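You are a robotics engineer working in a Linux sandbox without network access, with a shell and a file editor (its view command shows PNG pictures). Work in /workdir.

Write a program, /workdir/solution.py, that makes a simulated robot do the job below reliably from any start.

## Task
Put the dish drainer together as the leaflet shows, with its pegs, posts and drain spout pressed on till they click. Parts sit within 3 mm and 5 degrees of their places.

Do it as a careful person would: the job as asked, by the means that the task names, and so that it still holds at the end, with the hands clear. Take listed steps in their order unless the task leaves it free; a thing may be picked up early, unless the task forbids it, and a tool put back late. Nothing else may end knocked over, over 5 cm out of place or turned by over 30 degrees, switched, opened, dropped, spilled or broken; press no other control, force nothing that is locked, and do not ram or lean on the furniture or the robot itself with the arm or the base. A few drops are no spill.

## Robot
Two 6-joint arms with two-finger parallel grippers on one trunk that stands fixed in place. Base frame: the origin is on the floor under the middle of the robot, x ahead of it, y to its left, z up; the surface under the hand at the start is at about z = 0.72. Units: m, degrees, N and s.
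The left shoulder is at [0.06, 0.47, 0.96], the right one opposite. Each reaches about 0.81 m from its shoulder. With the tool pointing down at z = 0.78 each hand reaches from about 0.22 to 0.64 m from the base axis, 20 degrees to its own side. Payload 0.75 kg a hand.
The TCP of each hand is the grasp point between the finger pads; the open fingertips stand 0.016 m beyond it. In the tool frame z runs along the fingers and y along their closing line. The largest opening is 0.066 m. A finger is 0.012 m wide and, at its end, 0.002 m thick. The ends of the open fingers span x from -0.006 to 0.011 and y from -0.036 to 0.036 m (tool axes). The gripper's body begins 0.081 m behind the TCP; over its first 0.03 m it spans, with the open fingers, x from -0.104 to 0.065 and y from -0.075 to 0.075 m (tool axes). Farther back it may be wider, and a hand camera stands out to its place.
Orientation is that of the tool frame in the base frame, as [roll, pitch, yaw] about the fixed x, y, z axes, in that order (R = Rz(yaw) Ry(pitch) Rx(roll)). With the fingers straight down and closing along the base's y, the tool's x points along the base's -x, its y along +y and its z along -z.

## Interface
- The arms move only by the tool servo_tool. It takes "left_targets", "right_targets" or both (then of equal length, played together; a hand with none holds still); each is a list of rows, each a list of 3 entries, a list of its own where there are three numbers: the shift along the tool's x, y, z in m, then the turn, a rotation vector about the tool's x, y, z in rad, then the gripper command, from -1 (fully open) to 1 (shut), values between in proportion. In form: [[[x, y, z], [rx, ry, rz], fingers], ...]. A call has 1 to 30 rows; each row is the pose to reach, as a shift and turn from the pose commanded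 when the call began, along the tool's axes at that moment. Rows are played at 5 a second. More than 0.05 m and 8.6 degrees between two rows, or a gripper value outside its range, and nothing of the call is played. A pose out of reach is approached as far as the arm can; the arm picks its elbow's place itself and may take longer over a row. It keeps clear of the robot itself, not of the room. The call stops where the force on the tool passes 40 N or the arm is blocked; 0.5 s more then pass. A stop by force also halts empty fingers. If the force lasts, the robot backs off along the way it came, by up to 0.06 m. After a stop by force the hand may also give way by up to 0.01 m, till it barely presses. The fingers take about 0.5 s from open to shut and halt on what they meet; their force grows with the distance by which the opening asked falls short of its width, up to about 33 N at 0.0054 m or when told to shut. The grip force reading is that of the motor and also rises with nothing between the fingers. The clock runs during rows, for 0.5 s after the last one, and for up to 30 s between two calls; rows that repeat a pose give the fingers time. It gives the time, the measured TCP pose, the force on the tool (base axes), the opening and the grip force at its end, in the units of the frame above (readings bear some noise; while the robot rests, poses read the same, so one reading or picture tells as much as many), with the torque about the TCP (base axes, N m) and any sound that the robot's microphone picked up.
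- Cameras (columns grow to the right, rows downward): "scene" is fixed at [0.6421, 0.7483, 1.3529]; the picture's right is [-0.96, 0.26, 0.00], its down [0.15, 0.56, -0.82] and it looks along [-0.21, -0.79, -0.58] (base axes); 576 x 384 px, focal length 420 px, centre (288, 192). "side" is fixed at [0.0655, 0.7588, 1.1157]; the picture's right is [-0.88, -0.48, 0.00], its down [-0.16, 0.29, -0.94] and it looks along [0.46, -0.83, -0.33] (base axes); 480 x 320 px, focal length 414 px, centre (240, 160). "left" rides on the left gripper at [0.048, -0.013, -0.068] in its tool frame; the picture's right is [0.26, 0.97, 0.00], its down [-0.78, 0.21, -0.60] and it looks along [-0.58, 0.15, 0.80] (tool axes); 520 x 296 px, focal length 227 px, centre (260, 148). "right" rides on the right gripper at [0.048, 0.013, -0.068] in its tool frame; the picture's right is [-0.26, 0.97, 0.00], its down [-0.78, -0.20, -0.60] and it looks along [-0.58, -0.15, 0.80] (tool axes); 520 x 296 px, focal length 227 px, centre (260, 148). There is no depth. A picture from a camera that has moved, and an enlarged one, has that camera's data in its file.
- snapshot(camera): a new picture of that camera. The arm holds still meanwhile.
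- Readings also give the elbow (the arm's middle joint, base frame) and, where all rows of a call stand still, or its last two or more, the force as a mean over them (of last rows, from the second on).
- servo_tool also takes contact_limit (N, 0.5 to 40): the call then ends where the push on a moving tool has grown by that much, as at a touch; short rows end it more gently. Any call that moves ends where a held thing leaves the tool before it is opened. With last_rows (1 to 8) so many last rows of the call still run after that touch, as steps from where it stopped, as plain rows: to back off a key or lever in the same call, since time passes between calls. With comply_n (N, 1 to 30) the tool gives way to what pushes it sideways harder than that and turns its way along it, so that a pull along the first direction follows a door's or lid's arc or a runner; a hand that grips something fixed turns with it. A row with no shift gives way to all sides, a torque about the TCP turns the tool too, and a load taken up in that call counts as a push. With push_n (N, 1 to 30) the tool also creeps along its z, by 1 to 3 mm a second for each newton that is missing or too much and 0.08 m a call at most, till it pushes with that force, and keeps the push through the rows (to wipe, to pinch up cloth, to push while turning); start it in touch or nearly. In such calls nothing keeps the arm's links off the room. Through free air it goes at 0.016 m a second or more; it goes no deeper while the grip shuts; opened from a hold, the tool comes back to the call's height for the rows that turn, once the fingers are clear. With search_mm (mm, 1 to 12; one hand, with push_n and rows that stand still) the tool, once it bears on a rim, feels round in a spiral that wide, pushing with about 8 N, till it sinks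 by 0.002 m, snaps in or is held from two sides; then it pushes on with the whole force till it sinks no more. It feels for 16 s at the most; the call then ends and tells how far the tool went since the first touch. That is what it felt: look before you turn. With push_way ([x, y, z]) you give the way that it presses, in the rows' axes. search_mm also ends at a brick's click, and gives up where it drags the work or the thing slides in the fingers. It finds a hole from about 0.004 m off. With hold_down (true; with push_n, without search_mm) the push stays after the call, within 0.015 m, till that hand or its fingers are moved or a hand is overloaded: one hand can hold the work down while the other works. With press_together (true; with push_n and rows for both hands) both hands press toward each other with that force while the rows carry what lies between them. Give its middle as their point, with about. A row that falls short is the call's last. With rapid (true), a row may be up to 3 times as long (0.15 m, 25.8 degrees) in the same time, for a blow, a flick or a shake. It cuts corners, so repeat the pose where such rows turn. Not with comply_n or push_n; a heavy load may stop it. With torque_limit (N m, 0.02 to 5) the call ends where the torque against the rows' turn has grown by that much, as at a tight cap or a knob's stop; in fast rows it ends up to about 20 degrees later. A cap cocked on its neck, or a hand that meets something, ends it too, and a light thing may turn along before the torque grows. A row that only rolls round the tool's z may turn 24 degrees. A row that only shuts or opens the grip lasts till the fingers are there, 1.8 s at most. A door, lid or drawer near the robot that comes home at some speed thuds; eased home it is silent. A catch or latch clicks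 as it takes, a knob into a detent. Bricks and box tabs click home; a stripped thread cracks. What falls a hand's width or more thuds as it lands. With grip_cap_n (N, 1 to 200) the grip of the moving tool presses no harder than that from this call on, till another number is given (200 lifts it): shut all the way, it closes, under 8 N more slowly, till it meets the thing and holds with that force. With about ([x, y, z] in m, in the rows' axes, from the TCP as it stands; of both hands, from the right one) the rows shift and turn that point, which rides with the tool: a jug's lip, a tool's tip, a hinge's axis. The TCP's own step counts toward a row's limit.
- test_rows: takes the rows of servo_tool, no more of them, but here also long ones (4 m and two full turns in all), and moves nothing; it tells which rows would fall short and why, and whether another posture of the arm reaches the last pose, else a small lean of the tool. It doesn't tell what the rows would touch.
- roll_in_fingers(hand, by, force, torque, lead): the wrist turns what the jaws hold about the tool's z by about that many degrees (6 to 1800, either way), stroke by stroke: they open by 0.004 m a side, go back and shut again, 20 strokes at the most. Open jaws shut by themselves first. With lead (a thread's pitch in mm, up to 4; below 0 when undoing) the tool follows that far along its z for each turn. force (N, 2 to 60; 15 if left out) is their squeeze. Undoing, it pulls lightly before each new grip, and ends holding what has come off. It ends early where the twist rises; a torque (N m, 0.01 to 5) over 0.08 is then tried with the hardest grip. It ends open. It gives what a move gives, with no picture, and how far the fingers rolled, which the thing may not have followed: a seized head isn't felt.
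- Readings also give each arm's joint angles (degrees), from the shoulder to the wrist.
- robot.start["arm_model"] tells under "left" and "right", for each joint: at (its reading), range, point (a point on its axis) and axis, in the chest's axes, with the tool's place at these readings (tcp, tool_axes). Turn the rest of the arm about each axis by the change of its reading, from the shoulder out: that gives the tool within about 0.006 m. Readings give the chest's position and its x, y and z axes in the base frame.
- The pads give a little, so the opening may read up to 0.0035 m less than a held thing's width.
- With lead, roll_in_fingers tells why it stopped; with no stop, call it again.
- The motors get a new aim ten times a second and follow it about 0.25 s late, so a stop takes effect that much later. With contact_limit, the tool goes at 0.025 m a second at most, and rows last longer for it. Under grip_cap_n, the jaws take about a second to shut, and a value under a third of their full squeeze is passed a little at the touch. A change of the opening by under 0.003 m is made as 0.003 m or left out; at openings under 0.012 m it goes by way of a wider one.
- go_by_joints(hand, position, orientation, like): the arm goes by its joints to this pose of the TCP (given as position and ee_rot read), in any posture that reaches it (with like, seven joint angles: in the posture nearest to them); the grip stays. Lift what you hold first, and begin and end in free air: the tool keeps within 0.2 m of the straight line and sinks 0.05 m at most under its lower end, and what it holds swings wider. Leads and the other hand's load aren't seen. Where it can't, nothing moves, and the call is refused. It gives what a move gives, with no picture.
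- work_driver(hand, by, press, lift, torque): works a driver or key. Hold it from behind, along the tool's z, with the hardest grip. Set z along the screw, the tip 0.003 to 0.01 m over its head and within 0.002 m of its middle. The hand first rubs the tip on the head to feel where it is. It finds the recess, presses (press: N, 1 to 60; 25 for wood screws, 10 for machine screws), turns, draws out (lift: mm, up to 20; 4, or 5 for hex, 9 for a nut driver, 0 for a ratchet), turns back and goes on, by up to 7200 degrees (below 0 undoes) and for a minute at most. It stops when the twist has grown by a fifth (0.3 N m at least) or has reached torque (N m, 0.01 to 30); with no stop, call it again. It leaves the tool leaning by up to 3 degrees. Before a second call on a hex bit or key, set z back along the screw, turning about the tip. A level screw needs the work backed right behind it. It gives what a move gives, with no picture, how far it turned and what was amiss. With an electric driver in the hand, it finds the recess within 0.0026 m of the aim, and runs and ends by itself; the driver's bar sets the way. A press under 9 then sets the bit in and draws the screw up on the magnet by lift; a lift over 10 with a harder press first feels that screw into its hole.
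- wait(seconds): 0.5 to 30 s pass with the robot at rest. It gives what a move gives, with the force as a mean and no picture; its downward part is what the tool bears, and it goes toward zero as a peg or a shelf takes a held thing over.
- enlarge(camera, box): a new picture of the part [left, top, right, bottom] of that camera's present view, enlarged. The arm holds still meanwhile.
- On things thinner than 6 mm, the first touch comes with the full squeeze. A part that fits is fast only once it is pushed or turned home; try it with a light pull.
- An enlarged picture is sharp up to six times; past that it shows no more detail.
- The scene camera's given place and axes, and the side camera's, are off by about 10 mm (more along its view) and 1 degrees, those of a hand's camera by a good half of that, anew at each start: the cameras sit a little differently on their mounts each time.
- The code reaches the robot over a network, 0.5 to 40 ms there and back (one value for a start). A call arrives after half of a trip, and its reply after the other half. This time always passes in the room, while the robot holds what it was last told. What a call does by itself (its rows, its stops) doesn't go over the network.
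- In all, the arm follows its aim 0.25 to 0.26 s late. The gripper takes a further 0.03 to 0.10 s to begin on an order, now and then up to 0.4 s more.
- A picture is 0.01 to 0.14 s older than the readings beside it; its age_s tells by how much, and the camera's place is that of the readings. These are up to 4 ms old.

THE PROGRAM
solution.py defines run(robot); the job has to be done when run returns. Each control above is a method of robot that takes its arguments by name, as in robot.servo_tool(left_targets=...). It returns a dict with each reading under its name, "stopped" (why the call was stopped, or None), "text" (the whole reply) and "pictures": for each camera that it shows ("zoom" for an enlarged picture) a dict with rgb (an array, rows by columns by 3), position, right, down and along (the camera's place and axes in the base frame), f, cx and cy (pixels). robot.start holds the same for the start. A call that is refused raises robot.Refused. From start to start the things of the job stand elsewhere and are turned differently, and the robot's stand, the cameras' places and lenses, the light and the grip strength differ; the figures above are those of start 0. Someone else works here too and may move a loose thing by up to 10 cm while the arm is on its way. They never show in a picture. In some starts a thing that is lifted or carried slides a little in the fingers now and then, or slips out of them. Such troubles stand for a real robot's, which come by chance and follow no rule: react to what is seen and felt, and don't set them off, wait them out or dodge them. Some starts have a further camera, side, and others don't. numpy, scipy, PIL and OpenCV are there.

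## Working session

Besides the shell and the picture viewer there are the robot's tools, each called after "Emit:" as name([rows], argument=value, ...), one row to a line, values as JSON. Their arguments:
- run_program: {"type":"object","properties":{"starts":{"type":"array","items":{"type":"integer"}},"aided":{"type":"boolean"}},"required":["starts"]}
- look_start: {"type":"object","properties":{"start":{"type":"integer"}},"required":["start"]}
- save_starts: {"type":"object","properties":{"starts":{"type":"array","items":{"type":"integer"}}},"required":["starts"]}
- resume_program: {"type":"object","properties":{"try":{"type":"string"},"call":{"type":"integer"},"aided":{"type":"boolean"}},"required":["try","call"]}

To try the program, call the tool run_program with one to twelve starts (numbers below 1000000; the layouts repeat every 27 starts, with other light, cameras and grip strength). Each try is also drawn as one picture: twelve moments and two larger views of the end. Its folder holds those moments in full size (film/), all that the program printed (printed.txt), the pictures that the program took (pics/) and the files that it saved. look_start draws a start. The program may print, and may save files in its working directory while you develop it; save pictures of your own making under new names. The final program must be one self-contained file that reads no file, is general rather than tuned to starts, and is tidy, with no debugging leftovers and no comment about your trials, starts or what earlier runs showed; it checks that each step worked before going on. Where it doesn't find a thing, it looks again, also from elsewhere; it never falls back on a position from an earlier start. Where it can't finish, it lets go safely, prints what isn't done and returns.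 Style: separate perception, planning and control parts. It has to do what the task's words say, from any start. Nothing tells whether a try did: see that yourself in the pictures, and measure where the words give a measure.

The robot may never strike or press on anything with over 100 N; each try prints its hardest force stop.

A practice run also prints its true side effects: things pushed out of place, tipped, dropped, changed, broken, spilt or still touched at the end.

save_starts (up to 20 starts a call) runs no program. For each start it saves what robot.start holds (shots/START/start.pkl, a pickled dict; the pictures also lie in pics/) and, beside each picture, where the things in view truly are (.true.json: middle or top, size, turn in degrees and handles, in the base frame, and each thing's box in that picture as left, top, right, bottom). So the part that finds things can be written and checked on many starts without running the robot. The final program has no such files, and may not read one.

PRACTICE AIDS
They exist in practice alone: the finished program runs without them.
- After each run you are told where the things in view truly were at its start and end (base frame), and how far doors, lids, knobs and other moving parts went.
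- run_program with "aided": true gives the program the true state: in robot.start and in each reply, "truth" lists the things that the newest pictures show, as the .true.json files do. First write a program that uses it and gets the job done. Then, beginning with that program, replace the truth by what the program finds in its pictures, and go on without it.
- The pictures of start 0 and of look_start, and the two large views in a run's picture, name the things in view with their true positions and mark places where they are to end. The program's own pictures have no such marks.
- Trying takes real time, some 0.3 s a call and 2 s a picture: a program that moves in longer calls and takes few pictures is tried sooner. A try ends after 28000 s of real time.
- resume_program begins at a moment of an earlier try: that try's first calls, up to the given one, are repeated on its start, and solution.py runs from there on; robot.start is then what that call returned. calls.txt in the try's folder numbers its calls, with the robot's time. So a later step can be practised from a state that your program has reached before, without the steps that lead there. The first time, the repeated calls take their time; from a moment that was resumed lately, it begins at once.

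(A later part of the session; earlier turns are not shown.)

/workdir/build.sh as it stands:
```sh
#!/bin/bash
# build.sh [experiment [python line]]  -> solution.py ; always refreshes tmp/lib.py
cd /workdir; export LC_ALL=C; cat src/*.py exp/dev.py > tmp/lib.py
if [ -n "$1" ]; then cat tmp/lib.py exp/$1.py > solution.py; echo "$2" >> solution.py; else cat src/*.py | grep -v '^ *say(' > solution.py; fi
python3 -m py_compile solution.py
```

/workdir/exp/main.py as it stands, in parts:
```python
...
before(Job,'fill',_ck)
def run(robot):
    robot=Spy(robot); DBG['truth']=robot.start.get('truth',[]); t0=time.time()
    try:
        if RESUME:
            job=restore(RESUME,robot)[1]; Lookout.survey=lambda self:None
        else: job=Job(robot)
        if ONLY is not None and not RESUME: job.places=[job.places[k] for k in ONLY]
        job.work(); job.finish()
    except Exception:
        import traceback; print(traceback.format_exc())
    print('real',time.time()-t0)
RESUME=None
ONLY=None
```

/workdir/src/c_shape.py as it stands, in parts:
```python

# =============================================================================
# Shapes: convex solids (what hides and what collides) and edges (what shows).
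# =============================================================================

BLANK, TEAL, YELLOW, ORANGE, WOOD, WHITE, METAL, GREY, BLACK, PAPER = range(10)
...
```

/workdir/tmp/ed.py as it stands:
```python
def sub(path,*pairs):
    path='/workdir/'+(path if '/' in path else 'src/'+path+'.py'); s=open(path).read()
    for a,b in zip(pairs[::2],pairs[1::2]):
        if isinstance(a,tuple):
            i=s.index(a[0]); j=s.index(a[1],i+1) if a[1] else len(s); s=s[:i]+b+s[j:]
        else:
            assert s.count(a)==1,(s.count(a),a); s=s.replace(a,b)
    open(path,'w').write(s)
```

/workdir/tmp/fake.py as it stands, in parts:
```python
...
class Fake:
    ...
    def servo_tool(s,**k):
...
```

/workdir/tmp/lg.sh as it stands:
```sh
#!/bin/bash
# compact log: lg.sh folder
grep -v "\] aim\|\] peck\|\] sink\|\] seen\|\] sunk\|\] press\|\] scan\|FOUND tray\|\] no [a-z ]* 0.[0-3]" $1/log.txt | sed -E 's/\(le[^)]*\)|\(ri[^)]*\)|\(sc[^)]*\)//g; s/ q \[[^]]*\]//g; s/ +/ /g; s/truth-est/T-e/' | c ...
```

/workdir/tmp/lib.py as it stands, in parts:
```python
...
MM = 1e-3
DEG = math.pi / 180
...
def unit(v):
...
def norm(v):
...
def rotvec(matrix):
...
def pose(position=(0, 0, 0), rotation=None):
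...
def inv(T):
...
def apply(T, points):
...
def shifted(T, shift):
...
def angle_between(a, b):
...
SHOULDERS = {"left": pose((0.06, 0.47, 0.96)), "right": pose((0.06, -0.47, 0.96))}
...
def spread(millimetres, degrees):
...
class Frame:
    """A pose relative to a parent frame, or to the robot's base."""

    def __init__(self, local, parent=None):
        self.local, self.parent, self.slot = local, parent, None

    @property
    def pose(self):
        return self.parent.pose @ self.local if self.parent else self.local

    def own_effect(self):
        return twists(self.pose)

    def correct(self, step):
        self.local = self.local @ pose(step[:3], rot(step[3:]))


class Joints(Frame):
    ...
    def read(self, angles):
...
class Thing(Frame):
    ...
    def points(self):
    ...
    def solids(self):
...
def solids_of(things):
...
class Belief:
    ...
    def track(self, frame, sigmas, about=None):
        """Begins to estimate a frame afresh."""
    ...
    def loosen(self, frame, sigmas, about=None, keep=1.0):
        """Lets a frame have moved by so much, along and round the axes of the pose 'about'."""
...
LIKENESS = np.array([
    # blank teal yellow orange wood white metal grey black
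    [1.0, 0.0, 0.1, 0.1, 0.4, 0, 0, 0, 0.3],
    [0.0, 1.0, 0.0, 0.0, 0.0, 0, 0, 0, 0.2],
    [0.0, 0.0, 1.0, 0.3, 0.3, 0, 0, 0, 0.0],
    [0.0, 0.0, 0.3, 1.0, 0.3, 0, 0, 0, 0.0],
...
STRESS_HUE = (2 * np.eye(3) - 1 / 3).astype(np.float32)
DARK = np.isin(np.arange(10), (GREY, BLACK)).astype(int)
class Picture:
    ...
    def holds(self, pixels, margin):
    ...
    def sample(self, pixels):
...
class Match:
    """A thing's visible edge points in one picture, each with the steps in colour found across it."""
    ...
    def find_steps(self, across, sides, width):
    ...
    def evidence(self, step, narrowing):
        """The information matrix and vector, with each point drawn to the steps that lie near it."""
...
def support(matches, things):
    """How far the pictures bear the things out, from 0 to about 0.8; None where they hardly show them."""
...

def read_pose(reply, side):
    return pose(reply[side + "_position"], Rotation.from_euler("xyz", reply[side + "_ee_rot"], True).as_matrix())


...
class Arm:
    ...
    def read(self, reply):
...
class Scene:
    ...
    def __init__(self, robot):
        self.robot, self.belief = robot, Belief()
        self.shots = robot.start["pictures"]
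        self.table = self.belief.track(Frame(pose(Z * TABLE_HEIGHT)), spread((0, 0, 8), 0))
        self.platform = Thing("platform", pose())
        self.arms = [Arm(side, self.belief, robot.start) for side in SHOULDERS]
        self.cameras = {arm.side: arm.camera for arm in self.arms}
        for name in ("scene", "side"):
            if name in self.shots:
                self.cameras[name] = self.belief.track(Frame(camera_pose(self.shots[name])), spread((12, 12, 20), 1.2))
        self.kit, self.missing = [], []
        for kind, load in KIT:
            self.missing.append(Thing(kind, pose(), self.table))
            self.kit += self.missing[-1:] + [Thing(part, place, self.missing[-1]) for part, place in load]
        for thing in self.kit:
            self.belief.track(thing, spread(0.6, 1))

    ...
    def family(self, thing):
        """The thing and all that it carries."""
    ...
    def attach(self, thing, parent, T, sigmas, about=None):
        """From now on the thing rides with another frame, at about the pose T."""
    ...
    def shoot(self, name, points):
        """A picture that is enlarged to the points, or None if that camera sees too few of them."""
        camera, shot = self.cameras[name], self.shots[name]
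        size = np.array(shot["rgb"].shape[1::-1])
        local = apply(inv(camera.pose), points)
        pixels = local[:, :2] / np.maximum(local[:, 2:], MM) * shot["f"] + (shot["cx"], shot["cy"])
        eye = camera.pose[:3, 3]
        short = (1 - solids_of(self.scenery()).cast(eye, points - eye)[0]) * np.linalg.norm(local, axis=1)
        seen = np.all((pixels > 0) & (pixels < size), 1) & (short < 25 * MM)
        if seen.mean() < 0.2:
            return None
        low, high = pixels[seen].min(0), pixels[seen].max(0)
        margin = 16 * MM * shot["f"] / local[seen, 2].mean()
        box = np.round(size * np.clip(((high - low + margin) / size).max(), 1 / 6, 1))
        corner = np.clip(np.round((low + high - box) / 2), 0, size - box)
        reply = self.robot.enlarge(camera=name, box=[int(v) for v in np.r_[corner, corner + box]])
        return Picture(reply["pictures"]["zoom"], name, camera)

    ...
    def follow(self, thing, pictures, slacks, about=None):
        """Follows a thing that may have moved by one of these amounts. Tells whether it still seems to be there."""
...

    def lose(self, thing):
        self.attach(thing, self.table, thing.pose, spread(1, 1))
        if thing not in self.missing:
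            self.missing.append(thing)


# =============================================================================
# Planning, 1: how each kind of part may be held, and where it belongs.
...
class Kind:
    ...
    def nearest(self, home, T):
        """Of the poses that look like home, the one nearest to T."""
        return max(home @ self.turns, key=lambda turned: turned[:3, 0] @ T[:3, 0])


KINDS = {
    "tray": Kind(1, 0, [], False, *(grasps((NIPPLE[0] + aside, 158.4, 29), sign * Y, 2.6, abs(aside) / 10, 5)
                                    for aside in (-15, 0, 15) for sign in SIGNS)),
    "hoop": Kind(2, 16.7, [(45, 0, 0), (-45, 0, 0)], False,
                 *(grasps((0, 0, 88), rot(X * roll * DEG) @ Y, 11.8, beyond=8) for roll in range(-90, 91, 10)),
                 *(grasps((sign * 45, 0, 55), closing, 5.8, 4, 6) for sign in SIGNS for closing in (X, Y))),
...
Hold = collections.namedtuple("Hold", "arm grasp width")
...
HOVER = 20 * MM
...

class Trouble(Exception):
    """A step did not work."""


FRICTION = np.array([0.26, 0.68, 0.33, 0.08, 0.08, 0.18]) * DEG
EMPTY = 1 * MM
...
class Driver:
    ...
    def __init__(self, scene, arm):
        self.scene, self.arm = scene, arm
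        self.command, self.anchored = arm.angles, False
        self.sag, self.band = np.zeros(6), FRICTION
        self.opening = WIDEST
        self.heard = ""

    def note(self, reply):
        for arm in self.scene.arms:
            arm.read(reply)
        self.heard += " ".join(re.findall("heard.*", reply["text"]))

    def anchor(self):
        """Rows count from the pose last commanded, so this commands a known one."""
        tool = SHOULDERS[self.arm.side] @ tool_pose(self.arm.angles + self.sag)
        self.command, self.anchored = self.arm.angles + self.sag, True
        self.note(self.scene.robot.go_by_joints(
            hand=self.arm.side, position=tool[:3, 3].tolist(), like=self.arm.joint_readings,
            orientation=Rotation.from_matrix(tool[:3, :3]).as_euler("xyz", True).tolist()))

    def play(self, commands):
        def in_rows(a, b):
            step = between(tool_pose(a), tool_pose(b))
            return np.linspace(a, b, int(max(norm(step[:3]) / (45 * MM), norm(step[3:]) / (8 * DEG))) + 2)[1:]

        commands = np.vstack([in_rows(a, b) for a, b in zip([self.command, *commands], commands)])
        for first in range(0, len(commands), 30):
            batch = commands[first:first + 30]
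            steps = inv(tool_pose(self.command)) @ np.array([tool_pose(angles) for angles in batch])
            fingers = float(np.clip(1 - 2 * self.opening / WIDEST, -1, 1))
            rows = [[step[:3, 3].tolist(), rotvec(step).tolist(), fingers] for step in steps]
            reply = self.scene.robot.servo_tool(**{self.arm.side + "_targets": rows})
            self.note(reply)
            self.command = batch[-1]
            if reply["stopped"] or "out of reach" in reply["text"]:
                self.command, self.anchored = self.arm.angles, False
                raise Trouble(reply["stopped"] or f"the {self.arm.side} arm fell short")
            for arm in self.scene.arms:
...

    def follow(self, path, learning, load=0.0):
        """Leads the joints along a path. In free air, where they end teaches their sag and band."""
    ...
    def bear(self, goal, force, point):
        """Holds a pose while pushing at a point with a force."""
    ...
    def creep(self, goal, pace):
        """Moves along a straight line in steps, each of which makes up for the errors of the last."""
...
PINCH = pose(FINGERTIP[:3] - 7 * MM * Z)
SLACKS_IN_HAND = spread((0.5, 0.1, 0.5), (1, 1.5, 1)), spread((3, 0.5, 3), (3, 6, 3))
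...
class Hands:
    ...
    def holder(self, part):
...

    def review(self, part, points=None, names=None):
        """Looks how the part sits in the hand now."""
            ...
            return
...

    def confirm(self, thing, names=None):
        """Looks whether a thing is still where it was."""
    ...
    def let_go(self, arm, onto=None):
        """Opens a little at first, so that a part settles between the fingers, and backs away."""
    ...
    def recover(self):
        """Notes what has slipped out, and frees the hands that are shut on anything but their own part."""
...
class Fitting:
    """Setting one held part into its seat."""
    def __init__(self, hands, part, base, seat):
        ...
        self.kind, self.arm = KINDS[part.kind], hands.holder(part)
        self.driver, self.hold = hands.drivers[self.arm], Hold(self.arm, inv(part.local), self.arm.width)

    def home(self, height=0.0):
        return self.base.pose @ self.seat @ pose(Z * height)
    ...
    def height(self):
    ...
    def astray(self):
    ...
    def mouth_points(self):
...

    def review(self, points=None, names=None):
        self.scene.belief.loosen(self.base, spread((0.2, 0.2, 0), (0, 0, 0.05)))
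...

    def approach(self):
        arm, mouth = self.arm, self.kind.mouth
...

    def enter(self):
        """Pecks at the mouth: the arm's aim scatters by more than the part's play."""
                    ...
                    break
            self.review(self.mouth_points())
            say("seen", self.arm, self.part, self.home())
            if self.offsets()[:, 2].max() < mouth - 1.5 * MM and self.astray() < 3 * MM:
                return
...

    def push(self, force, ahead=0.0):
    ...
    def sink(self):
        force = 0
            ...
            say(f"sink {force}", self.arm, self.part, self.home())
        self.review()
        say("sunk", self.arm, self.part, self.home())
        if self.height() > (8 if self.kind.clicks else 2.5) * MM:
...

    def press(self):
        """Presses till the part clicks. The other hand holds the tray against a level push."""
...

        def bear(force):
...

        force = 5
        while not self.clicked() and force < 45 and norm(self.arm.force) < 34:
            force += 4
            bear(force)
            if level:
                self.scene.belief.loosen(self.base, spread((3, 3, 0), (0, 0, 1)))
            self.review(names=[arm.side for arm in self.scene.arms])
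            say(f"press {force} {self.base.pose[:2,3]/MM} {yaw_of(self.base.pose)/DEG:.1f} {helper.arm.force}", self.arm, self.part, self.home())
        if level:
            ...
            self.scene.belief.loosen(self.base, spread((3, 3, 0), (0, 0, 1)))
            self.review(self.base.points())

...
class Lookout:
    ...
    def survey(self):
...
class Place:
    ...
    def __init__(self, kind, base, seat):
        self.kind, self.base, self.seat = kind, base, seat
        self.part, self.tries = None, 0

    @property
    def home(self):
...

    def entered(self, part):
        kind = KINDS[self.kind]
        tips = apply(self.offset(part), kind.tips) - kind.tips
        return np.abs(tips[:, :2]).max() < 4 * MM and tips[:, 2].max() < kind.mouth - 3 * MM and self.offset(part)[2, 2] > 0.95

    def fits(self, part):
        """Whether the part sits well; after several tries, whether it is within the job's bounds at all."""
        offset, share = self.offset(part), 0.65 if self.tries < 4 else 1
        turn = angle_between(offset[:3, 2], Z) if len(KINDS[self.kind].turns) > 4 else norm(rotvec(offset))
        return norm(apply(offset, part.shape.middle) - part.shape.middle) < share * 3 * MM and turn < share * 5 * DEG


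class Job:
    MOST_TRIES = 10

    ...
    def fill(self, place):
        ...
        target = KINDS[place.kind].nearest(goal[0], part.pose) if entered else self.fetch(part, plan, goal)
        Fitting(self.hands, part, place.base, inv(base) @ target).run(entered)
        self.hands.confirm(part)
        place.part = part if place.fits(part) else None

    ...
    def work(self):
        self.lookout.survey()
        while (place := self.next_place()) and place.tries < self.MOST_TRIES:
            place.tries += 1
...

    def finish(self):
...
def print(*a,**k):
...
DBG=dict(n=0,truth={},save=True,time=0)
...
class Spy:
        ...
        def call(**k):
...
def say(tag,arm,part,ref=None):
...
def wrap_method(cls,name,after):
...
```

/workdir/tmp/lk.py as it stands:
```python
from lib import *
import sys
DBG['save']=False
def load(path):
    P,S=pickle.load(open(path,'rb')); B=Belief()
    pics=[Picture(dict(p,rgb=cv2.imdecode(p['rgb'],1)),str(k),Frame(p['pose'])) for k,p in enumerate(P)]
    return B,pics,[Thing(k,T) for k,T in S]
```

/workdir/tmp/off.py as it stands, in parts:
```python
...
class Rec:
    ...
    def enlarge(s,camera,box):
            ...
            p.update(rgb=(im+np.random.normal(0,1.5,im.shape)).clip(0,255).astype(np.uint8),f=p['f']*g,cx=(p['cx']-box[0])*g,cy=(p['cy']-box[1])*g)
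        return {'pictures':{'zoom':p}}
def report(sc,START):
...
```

View /workdir/tmp/a.png

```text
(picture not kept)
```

```bash
cd /workdir/tmp; cat > k7.py <<'E'
from lk import *
import glob
rng=np.random.default_rng(0); files=sorted(sum((glob.glob(f'../runs/{r}/look0[0-8]*.pkl') for r in sys.argv[1:] or ('017*','019*','020*','023*')),[]))
R=collections.defaultdict(list)
for f in files:
    try: B,pics,S=load(f)
    except Exception: continue
    sol=solids_of(S); tips=[t.pose[:3,3] for t in S if t.kind=='finger']
    for t in S:
        if t.kind not in KINDS or t.kind=='tray' or cdist(tips,t.solids().wire).min()>0.02: continue
        B=Belief(); B.track(t,spread(.01,.01)); T=t.local
        for p in pics:
            v=[]
            for d in (0,7):
                t.local=shifted(T,unit(np.cross(rng.normal(size=3),p.eye-T[:3,3]))*d*MM)
                m=Match(B,p,t,solids_of(S) if d else sol,0)
                if m.count: m.evidence(np.zeros(6),0)
                v.append(support([m],[t]) if m.count else None)
            t.local=T
            if None not in v: R[t.kind].append(v)
for k,v in R.items():
    v=np.array(v); print(f'{k:8s}',len(v),'true',np.percentile(v[:,0],[1,5,20,50]),'false',np.percentile(v[:,1],[50,80,95]))
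E
python3 k7.py > o1; cat o1; python3 - <<'E'
from ed import sub
sub('f_vision','''        strength *= LIKENESS[sides[0][:, None], paint[:, 1:-5]] * LIKENESS[sides[1][:, None], paint[:, 5:-1]]
''','''        for side, first in zip(sides[..., None], (0, 2 * GLOSS + 2 - GLOSS + 2)):
            pass
''') if 0 else None
sub('f_vision',('    def find_steps','        best = np.argsort(-strength'),'''    def find_steps(self, across, sides, width):
        reach = int(np.clip(2.5 * width.max(), 3, 70))
        offsets = np.arange(-reach - GLOSS, reach + GLOSS + 1.0)
        grid = self.pixels[:, None] + offsets[:, None] * across[:, None]
        along = across[:, None, ::-1] * (1, -1)
        profile = sum(self.picture.sample(grid + k * along) for k in (-2.4, -1.2, 0, 1.2, 2.4)) / 5

        def at(values, offset):
            return values[:, GLOSS + offset:][:, :2 * reach + 1]

        change = 2 * np.linalg.norm(np.gradient(profile, axis=1) @ STRESS_HUE, axis=2)
        before, here, after = at(change, -1), at(change, 0), at(change, 1)
        level, paint = profile.max(2), paint_of(profile)
        contrast = here / (at(level, 0) + 25)
        strength = np.clip((contrast - 0.035) / 0.15, 0, 1) * (here > before) * (here >= after)
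        strength *= self.picture.holds(at(grid, 0), 1)
        for side, sign in zip(sides[..., None], (-1, 1)):
            likeness = np.maximum(LIKENESS[side, paint], LIKENESS[side, BLACK] * (level < DIM))
            strength *= np.maximum(at(likeness, 2 * sign), 0.7 * at(likeness, GLOSS * sign))
        strength[(DARK[sides[1]] - DARK[sides[0]])[:, None] * (at(level, 2) - at(level, -2)) > 0] *= 0.2
        blocked = (level < DIM).all(1) & ~DARK[sides].any(0)
        self.worth = np.where(sides[0] != sides[1], 1, 0.3) * ~blocked
        places = offsets[GLOSS:-GLOSS] + np.clip((before - after) / np.minimum(before - 2 * here + after, -1e-6) / 2, -0.5, 0.5)
''','def paint_of(rgb):','''DIM = 58  # Below this brightness a pixel may be black, whatever its hue.
GLOSS = 6  # For so many pixels from its edge a glossy thing may mirror its surroundings.


def paint_of(rgb):''','rgb.max(-1) < 58','rgb.max(-1) < DIM')
E
cd .. && ./build.sh main && cd tmp && python3 k7.py
```

```text
spout    18 true [0.54 0.54 0.58 0.64] false [0.13 0.23 0.26]
post     148 true [0.57 0.63 0.7  0.76] false [0.08 0.14 0.28]
rail     75 true [0.48 0.59 0.71 0.75] false [0.16 0.26 0.42]
hoop     172 true [0.34 0.5  0.58 0.65] false [0.13 0.21 0.33]
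peg      129 true [0.03 0.25 0.47 0.65] false [0.01 0.04 0.17]
spout    18 true [0.56 0.56 0.61 0.67] false [0.14 0.23 0.28]
post     148 true [0.58 0.64 0.73 0.78] false [0.09 0.14 0.29]
rail     77 true [0.48 0.61 0.72 0.75] false [0.16 0.26 0.41]
hoop     172 true [0.37 0.56 0.65 0.7 ] false [0.15 0.23 0.35]
peg      128 true [0.23 0.61 0.74 0.79] false [0.03 0.06 0.27]
```

```bash
cd /workdir/tmp && python3 - <<'E'
from ed import sub
sub('g_scene','''        self.kit, self.missing = [], []
''','''        self.clicks = 0
        self.kit, self.missing = [], []
''',
'''    @property
    def things(self):''','''    def call(self, control, **arguments):
        """Works one of the robot's controls, and listens meanwhile."""
        try:
            reply = getattr(self.robot, control)(**arguments)
        except self.robot.Refused as refusal:
            raise Trouble(str(refusal)) from refusal
        self.clicks += len(re.findall("heard.*(?:snap|click)", reply["text"]))
        return reply

    @property
    def things(self):''',
'self.robot.enlarge(camera=name,','self.call("enlarge", camera=name,',
'def read_pose(','''class Trouble(Exception):
    """A step did not work."""


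def read_pose(''',
('    def lose(self',None),'''    def lose(self, thing):
        self.attach(thing, self.table, thing.pose, spread(1, 1))
        for member in self.family(thing)[1:]:
            self.belief.loosen(member, spread(0.5, 3))
        if thing not in self.missing:
            self.missing.append(thing)
''')
sub('tmp/off.py',"return {'pictures':{'zoom':p}}","return {'pictures':{'zoom':p},'text':''}")
sub('m_control','''class Trouble(Exception):
    """A step did not work."""


''','','''        self.heard = ""
''','',('    def note(self','    def anchor'),'''    def move(self, control, **arguments):
        reply = self.scene.call(control, **arguments)
        for arm in self.scene.arms:
            arm.read(reply)
        return reply

''',
('        self.note(self.scene.robot.go_by_joints(','    def play'),'''        self.move("go_by_joints", hand=self.arm.side, position=tool[:3, 3].tolist(), like=self.arm.joint_readings,
                  orientation=Rotation.from_matrix(tool[:3, :3]).as_euler("xyz", True).tolist())

''',
'''            reply = self.scene.robot.servo_tool(**{self.arm.side + "_targets": rows})
            self.note(reply)
''','''            reply = self.move("servo_tool", **{self.arm.side + "_targets": rows})
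''','''# =============================================================================
# Control, 1''','''

# =============================================================================
# Control, 1''')
sub('j_parts','''        return max(home @ self.turns, key=lambda turned: turned[:3, 0] @ T[:3, 0])
''','''        return max(home @ self.turns, key=lambda turned: turned[:3, 0] @ T[:3, 0])

    def entered(self, offset):
        """Whether a part that stands so to its home has found its way in."""
        tips = apply(offset, self.tips) - self.tips
        return np.abs(tips[:, :2]).max() < 3 * MM and tips[:, 2].max() < self.mouth - 1.5 * MM and offset[2, 2] > 0.95
''')
sub('n_skill',('    def review(self, part','        pivot = '),'''    def glance(self, part, points=None, names=None):
        """Follows a part that may have given way in the hand. Tells whether it was seen there."""
        pictures = self.scene.pictures(part.points() if points is None else points, names)
        return self.scene.follow(part, pictures, SLACKS_IN_HAND, self.holder(part).tool.pose @ PINCH)

    def review(self, part, points=None, names=None):
        """Finds out how the part sits in the hand, even if it has slid far."""
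        if self.glance(part, points, names):
            return
        scene, pinch = self.scene, self.holder(part).tool.pose @ PINCH
''',
('    def review(self, points','    def approach'),'''    def entered(self):
        return self.kind.entered(inv(self.home()) @ self.part.pose)

    def clicked(self):
        return self.scene.clicks > self.clicks_before

    def glance(self, points=None, names=None):
        self.scene.belief.loosen(self.base, spread((0.2, 0.2, 0), (0, 0, 0.05)))
        self.hands.glance(self.part, points, names)

''',
'''Hold(self.arm, inv(part.local), self.arm.width)
''','''Hold(self.arm, inv(part.local), self.arm.width)
        self.clicks_before = self.scene.clicks
''',
'''            self.review(self.mouth_points())
''','''            self.glance(self.mouth_points())
''',
'if self.offsets()[:, 2].max() < mouth - 1.5 * MM and self.astray() < 3 * MM:','if self.entered():',
('        self.review()\n        say("sunk"','    def press'),'''        self.glance()
        say("sunk", self.arm, self.part, self.home())

''',
('        force = 5\n','            say(f"press'),'''        force = 5
        while not self.clicked() and force < 45 and norm(self.arm.force) < 34:
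            force += 3.5
            bear(force)
            if level:
                self.scene.belief.loosen(self.base, spread((3, 3, 0), (0, 0, 1)))
            self.glance(names=SHOULDERS)
''',
('            self.review(self.base.points())',None),'''            self.glance(self.base.points())

    def withdraw(self):
        out = self.kind.mouth + HOVER - self.height()
        if out > 0 and self.astray() < 15 * MM:
            self.driver.creep(shifted(self.arm.tool.pose, self.home()[:3, 2] * out), 5 * MM)

    def run(self):
        """A part that has entered is never pulled back: it may bind and take the light tray along."""
        try:
            if not self.entered():
                self.approach()
                self.enter()
            self.sink()
            if self.kind.clicks:
                self.press()
            self.push(0)
        except Trouble:
            if not self.entered():
                self.withdraw()
                raise
        self.hands.let_go(self.arm, self.base)
        self.hands.recover()
''')
sub('p_task',('    def entered(self, part)','    def fits'),'''    def entered(self, part):
        return KINDS[self.kind].entered(self.offset(part))

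''',
'''        self.part, self.tries = None, 0
''','''        self.part, self.tries, self.fast = None, 0, not KINDS[kind].clicks
''',
'''        Fitting(self.hands, part, place.base, inv(base) @ target).run(entered)
        self.hands.confirm(part)
''','''        fitting = Fitting(self.hands, part, place.base, inv(base) @ target)
        try:
            fitting.run()
        finally:
            place.fast |= fitting.clicked()
        self.hands.confirm(part)
''',
('    def fits(self','class Job'),'''    def fits(self, part):
        """Whether the part sits well; after several tries, whether it is within the job's bounds at all."""
        offset, share = self.offset(part), 0.65 if self.tries < 6 else 0.9
        shift = norm(apply(offset, part.shape.middle) - part.shape.middle)
        turn = angle_between(offset[:3, 2], Z) if len(KINDS[self.kind].turns) > 4 else norm(rotvec(offset))
        return self.fast and shift < share * 3 * MM and turn < share * 5 * DEG


''',
'''        self.lookout.survey()
        while''','''        self.lookout.survey()
        while''',
('def run(robot)',None),'''def run(robot):
    job = Job(robot)
    try:
        job.work()
    except Trouble as trouble:
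        print(f"Giving up: {trouble}")
    job.finish()
''')
sub('exp/main.py','''        job.work(); job.finish()''','''        def quit(self,r):
            DBG['troubles']=DBG.get('troubles',0)+bool(sys.exc_info()[0])
            if DBG['troubles']>MAXT or job.lookout.given_up: raise RuntimeError('dev abort')
        wrap_method(Hands,'recover',quit)
        job.work(); job.finish()''','RESUME=None','import sys\nMAXT=6\nRESUME=None')
E
cd .. && ./build.sh main && rm -f runs/023*/look1*.pkl runs/023*/miss1*
```

```text
(no output)
```

Emit:
run_program(starts=[27,36,35,41], aided=true)

```text
start 27: the program ran to its end; ended at 1597 s after 1970 calls; force stops 0; side effects: none; picture: runs/024_start27/film.png
truly, at the start (base frame, m): plate hoop middle [0.54, 0.28, 0.775], turned -90.0 degrees; plate hoop middle [0.54, 0.248, 0.775], turned -90.0 degrees; plate hoop middle [0.54, 0.216, 0.775], turned -90.0 degrees; plate hoop middle [0.54, 0.184, 0.775], turned -90.0 degrees; cutlery cup middle [0.423, 0.39, 0.757], turned 16.0 degrees; orange divider middle [0.4, 0.28, 0.774], turned -90.0 degrees; side rail middle [0.341, -0.214, 0.726], turned -87.0 degrees; side rail middle [0.637, -0.077, 0.726], turned -93.0 degrees; yellow tumbler peg middle [0.534, -0.318, 0.778], turned -90.0 degrees; yellow tumbler peg middle [0.534, -0.37, 0.778], turned -90.0 degrees; yellow tumbler peg middle [0.534, -0.422, 0.778], turned -90.0 degrees; white corner post middle [0.586, -0.292, 0.772], turned -90.0 degrees; white corner post middle [0.586, -0.344, 0.772], turned -90.0 degrees; white corner post middle [0.586, -0.396, 0.772], turned -90.0 degrees; white corner post middle [0.586, -0.448, 0.772], turned -90.0 degrees; grey drain spout middle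 [0.469, -0.248, 0.73], turned -5.0 degrees
truly, at the end (base frame, m): plate hoop middle [0.523, -0.014, 0.783], turned -81.0 degrees; plate hoop middle [0.519, 0.013, 0.783], turned -81.0 degrees; plate hoop middle [0.512, 0.051, 0.783], turned -81.0 degrees; plate hoop middle [0.507, 0.083, 0.783], turned -81.0 degrees; cutlery cup middle [0.577, -0.132, 0.773], turned 99.0 degrees; orange divider middle [0.576, -0.131, 0.786], turned -81.0 degrees; side rail middle [0.614, -0.015, 0.831], turned -81.0 degrees; side rail middle [0.436, -0.043, 0.831], turned -81.0 degrees; yellow tumbler peg middle [0.57, -0.057, 0.791], turned -155.0 degrees; yellow tumbler peg middle [0.491, -0.069, 0.791], turned 9.0 degrees; yellow tumbler peg middle [0.503, -0.142, 0.791], turned -171.0 degrees; white corner post middle [0.591, 0.128, 0.798], turned 54.0 degrees; white corner post middle [0.414, 0.1, 0.798], turned -81.0 degrees; white corner post middle [0.637, -0.158, 0.798], turned -128.0 degrees; white corner post middle [0.459, -0.187, 0.798], turned 9.0 degrees; grey drain spout middle [0.511, -0.223, 0.743], turned -171.0 degrees

start 36: the program ran to its end; ended at 1047 s after 1311 calls; force stops 0; side effects: none; picture: runs/024_start36/film.png
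truly, at the start (base frame, m): plate hoop middle [0.49, 0.33, 0.775], turned -90.0 degrees; plate hoop middle [0.49, 0.298, 0.775], turned -90.0 degrees; plate hoop middle [0.49, 0.266, 0.775], turned -90.0 degrees; plate hoop middle [0.49, 0.234, 0.775], turned -90.0 degrees; cutlery cup middle [0.295, 0.292, 0.757], turned 1.0 degrees; orange divider middle [0.35, 0.33, 0.774], turned -90.0 degrees; side rail middle [0.283, 0.01, 0.726], turned -87.0 degrees; side rail middle [0.582, 0.061, 0.726], turned -92.0 degrees; yellow tumbler peg middle [0.484, -0.268, 0.778], turned -90.0 degrees; yellow tumbler peg middle [0.484, -0.32, 0.778], turned -90.0 degrees; yellow tumbler peg middle [0.484, -0.372, 0.778], turned -90.0 degrees; white corner post middle [0.536, -0.242, 0.772], turned -90.0 degrees; white corner post middle [0.536, -0.294, 0.772], turned -90.0 degrees; white corner post middle [0.536, -0.346, 0.772], turned -90.0 degrees; white corner post middle [0.536, -0.398, 0.772], turned -90.0 degrees; grey drain spout middle [0.711, -0.333, 0.73], turned -164.0 degrees
truly, at the end (base frame, m): plate hoop middle [0.443, 0.128, 0.783], turned -92.0 degrees; plate hoop middle [0.442, 0.093, 0.783], turned -92.0 degrees; plate hoop middle [0.441, 0.065, 0.783], turned 88.0 degrees; plate hoop middle [0.44, 0.029, 0.783], turned 88.0 degrees; cutlery cup middle [0.471, -0.096, 0.773], turned 88.0 degrees; orange divider middle [0.47, -0.097, 0.786], turned -92.0 degrees; side rail middle [0.283, 0.01, 0.726], turned -87.0 degrees; side rail middle [0.582, 0.061, 0.726], turned -92.0 degrees; yellow tumbler peg middle [0.479, -0.02, 0.791], turned -151.0 degrees; yellow tumbler peg middle [0.399, -0.018, 0.791], turned -92.0 degrees; yellow tumbler peg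 middle [0.397, -0.092, 0.791], turned -1.0 degrees; white corner post middle [0.536, -0.242, 0.772], turned -78.0 degrees; white corner post middle [0.536, -0.294, 0.772], turned -90.0 degrees; white corner post middle [0.536, -0.346, 0.772], turned -90.0 degrees; white corner post middle [0.536, -0.398, 0.772], turned -90.0 degrees; grey drain spout middle [0.39, -0.175, 0.741], turned -147.0 degrees

start 35: the program ran to its end; ended at 1067 s after 1311 calls; force stops 0; side effects: dd pan tipped; dd pan is still touched; dd peg1 is still touched; picture: runs/024_start35/film.png
truly, at the start (base frame, m): plate hoop middle [0.44, 0.28, 0.775], turned -90.0 degrees; plate hoop middle [0.44, 0.248, 0.775], turned -90.0 degrees; plate hoop middle [0.44, 0.216, 0.775], turned -90.0 degrees; plate hoop middle [0.44, 0.184, 0.775], turned -90.0 degrees; cutlery cup middle [0.324, 0.184, 0.757], turned -45.0 degrees; orange divider middle [0.3, 0.28, 0.774], turned -90.0 degrees; side rail middle [0.229, -0.109, 0.726], turned -91.0 degrees; side rail middle [0.531, -0.088, 0.726], turned -92.0 degrees; yellow tumbler peg middle [0.434, -0.318, 0.778], turned -90.0 degrees; yellow tumbler peg middle [0.434, -0.37, 0.778], turned -90.0 degrees; yellow tumbler peg middle [0.434, -0.422, 0.778], turned -90.0 degrees; white corner post middle [0.486, -0.292, 0.772], turned -90.0 degrees; white corner post middle [0.486, -0.344, 0.772], turned -90.0 degrees; white corner post middle [0.486, -0.396, 0.772], turned -90.0 degrees; white corner post middle [0.486, -0.448, 0.772], turned -90.0 degrees; grey drain spout middle [0.347, -0.384, 0.73], turned -107.0 degrees
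truly, at the end (base frame, m): plate hoop middle [0.417, -0.358, 0.932], turned 64.0 degrees; plate hoop middle [0.404, -0.378, 0.954], turned 64.0 degrees; plate hoop middle [0.392, -0.398, 0.976], turned -116.0 degrees; plate hoop middle [0.38, -0.418, 0.997], turned 64.0 degrees; cutlery cup middle [0.324, 0.184, 0.757], turned -45.0 degrees; orange divider middle [0.3, 0.28, 0.774], turned -90.0 degrees; side rail middle [0.219, -0.1, 0.726], turned -95.0 degrees; side rail middle [0.572, -0.101, 0.726], turned -96.0 degrees; yellow tumbler peg middle [0.383, -0.481, 1.017], turned 51.0 degrees; yellow tumbler peg middle [0.352, -0.418, 1.061], turned -84.0 degrees; yellow tumbler peg middle [0.434, -0.423, 0.778], turned -90.0 degrees; white corner post middle [0.487, -0.3, 0.773], turned -78.0 degrees; white corner post middle [0.486, -0.344, 0.772], turned -90.0 degrees; white corner post middle [0.486, -0.396, 0.772], turned -90.0 degrees; white corner post middle [0.486, -0.448, 0.772], turned -90.0 degrees; grey drain spout middle [0.347, -0.384, 0.73], turned -107.0 degrees

start 41: the program ran to its end; ended at 1293 s after 1331 calls; force stops 0; side effects: none; picture: runs/024_start41/film.png
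truly, at the start (base frame, m): plate hoop middle [0.59, 0.28, 0.775], turned -90.0 degrees; plate hoop middle [0.59, 0.248, 0.775], turned -90.0 degrees; plate hoop middle [0.59, 0.216, 0.775], turned -90.0 degrees; plate hoop middle [0.59, 0.184, 0.775], turned -90.0 degrees; cutlery cup middle [0.466, 0.191, 0.757], turned -72.0 degrees; orange divider middle [0.45, 0.28, 0.774], turned -90.0 degrees; side rail middle [0.384, -0.047, 0.726], turned -91.0 degrees; side rail middle [0.688, -0.235, 0.726], turned -88.0 degrees; yellow tumbler peg middle [0.584, -0.318, 0.778], turned -90.0 degrees; yellow tumbler peg middle [0.584, -0.37, 0.778], turned -90.0 degrees; yellow tumbler peg middle [0.584, -0.422, 0.778], turned -90.0 degrees; white corner post middle [0.636, -0.292, 0.772], turned -90.0 degrees; white corner post middle [0.636, -0.344, 0.772], turned -90.0 degrees; white corner post middle [0.636, -0.396, 0.772], turned -90.0 degrees; white corner post middle [0.636, -0.448, 0.772], turned -90.0 degrees; grey drain spout middle [0.523, -0.269, 0.73], turned -110.0 degrees
truly, at the end (base frame, m): plate hoop middle [0.54, -0.036, 0.783], turned -90.0 degrees; plate hoop middle [0.54, -0.005, 0.783], turned -90.0 degrees; plate hoop middle [0.54, 0.028, 0.783], turned -90.0 degrees; plate hoop middle [0.54, 0.06, 0.783], turned -90.0 degrees; cutlery cup middle [0.467, -0.124, 0.774], turned 0.0 degrees; orange divider middle [0.574, -0.157, 0.782], turned -89.0 degrees; side rail middle [0.384, -0.047, 0.726], turned -91.0 degrees; side rail middle [0.688, -0.235, 0.726], turned -88.0 degrees; yellow tumbler peg middle [0.58, -0.084, 0.791], turned -107.0 degrees; yellow tumbler peg middle [0.501, -0.084, 0.791], turned -165.0 degrees; yellow tumbler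 peg middle [0.501, -0.159, 0.791], turned -90.0 degrees; white corner post middle [0.636, -0.292, 0.772], turned -90.0 degrees; white corner post middle [0.636, -0.344, 0.772], turned -90.0 degrees; white corner post middle [0.636, -0.396, 0.772], turned -90.0 degrees; white corner post middle [0.636, -0.448, 0.772], turned -90.0 degrees; grey drain spout middle [0.523, -0.269, 0.73], turned -110.0 degrees
```

```bash
cd /workdir && wc -l src/*.py exp/*.py && cat build.sh && cat tmp/lg.sh && ls runs | tail -12
```

```text
   106 src/a_geom.py
    48 src/b_arm.py
   146 src/c_shape.py
   217 src/d_models.py
   128 src/e_belief.py
   174 src/f_vision.py
   111 src/fa_find.py
   231 src/g_scene.py
    74 src/j_parts.py
   304 src/k_plan.py
   120 src/m_control.py
   290 src/n_skill.py
   233 src/p_task.py
    50 exp/collect.py
   149 exp/dev.py
    53 exp/e1.py
    57 exp/e2.py
    15 exp/e3.py
    19 exp/e4.py
    32 exp/e5.py
    13 exp/e6.py
    21 exp/e7.py
   174 exp/eng0.py
    26 exp/fine.py
    39 exp/grip.py
    37 exp/kin0.py
    22 exp/main.py
   122 exp/models0.py
    38 exp/press.py
    19 exp/rec.py
    38 exp/steps.py
  3106 total
#!/bin/bash
# build.sh [experiment [python line]]  -> solution.py ; always refreshes tmp/lib.py
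cd /workdir; export LC_ALL=C; cat src/*.py exp/dev.py > tmp/lib.py
if [ -n "$1" ]; then cat tmp/lib.py exp/$1.py > solution.py; echo "$2" >> solution.py; else cat src/*.py | grep -v '^ *say(' > solution.py; fi
python3 -m py_compile solution.py
#!/bin/bash
# compact log: lg.sh folder
grep -v "\] aim\|\] peck\|\] sink\|\] seen\|\] sunk\|\] press\|\] scan\|FOUND tray\|\] no [a-z ]* 0.[0-3]" $1/log.txt | sed -E 's/\(le[^)]*\)|\(ri[^)]*\)|\(sc[^)]*\)//g; s/ q \[[^]]*\]//g; s/ +/ /g; s/truth-est/T-e/' | cut -c1-${2:-150}
022_start41
022_start45
022_start46
022_start50
022_start53
022_start8
023_start27
023_start36
024_start27
024_start35
024_start36
024_start41
```

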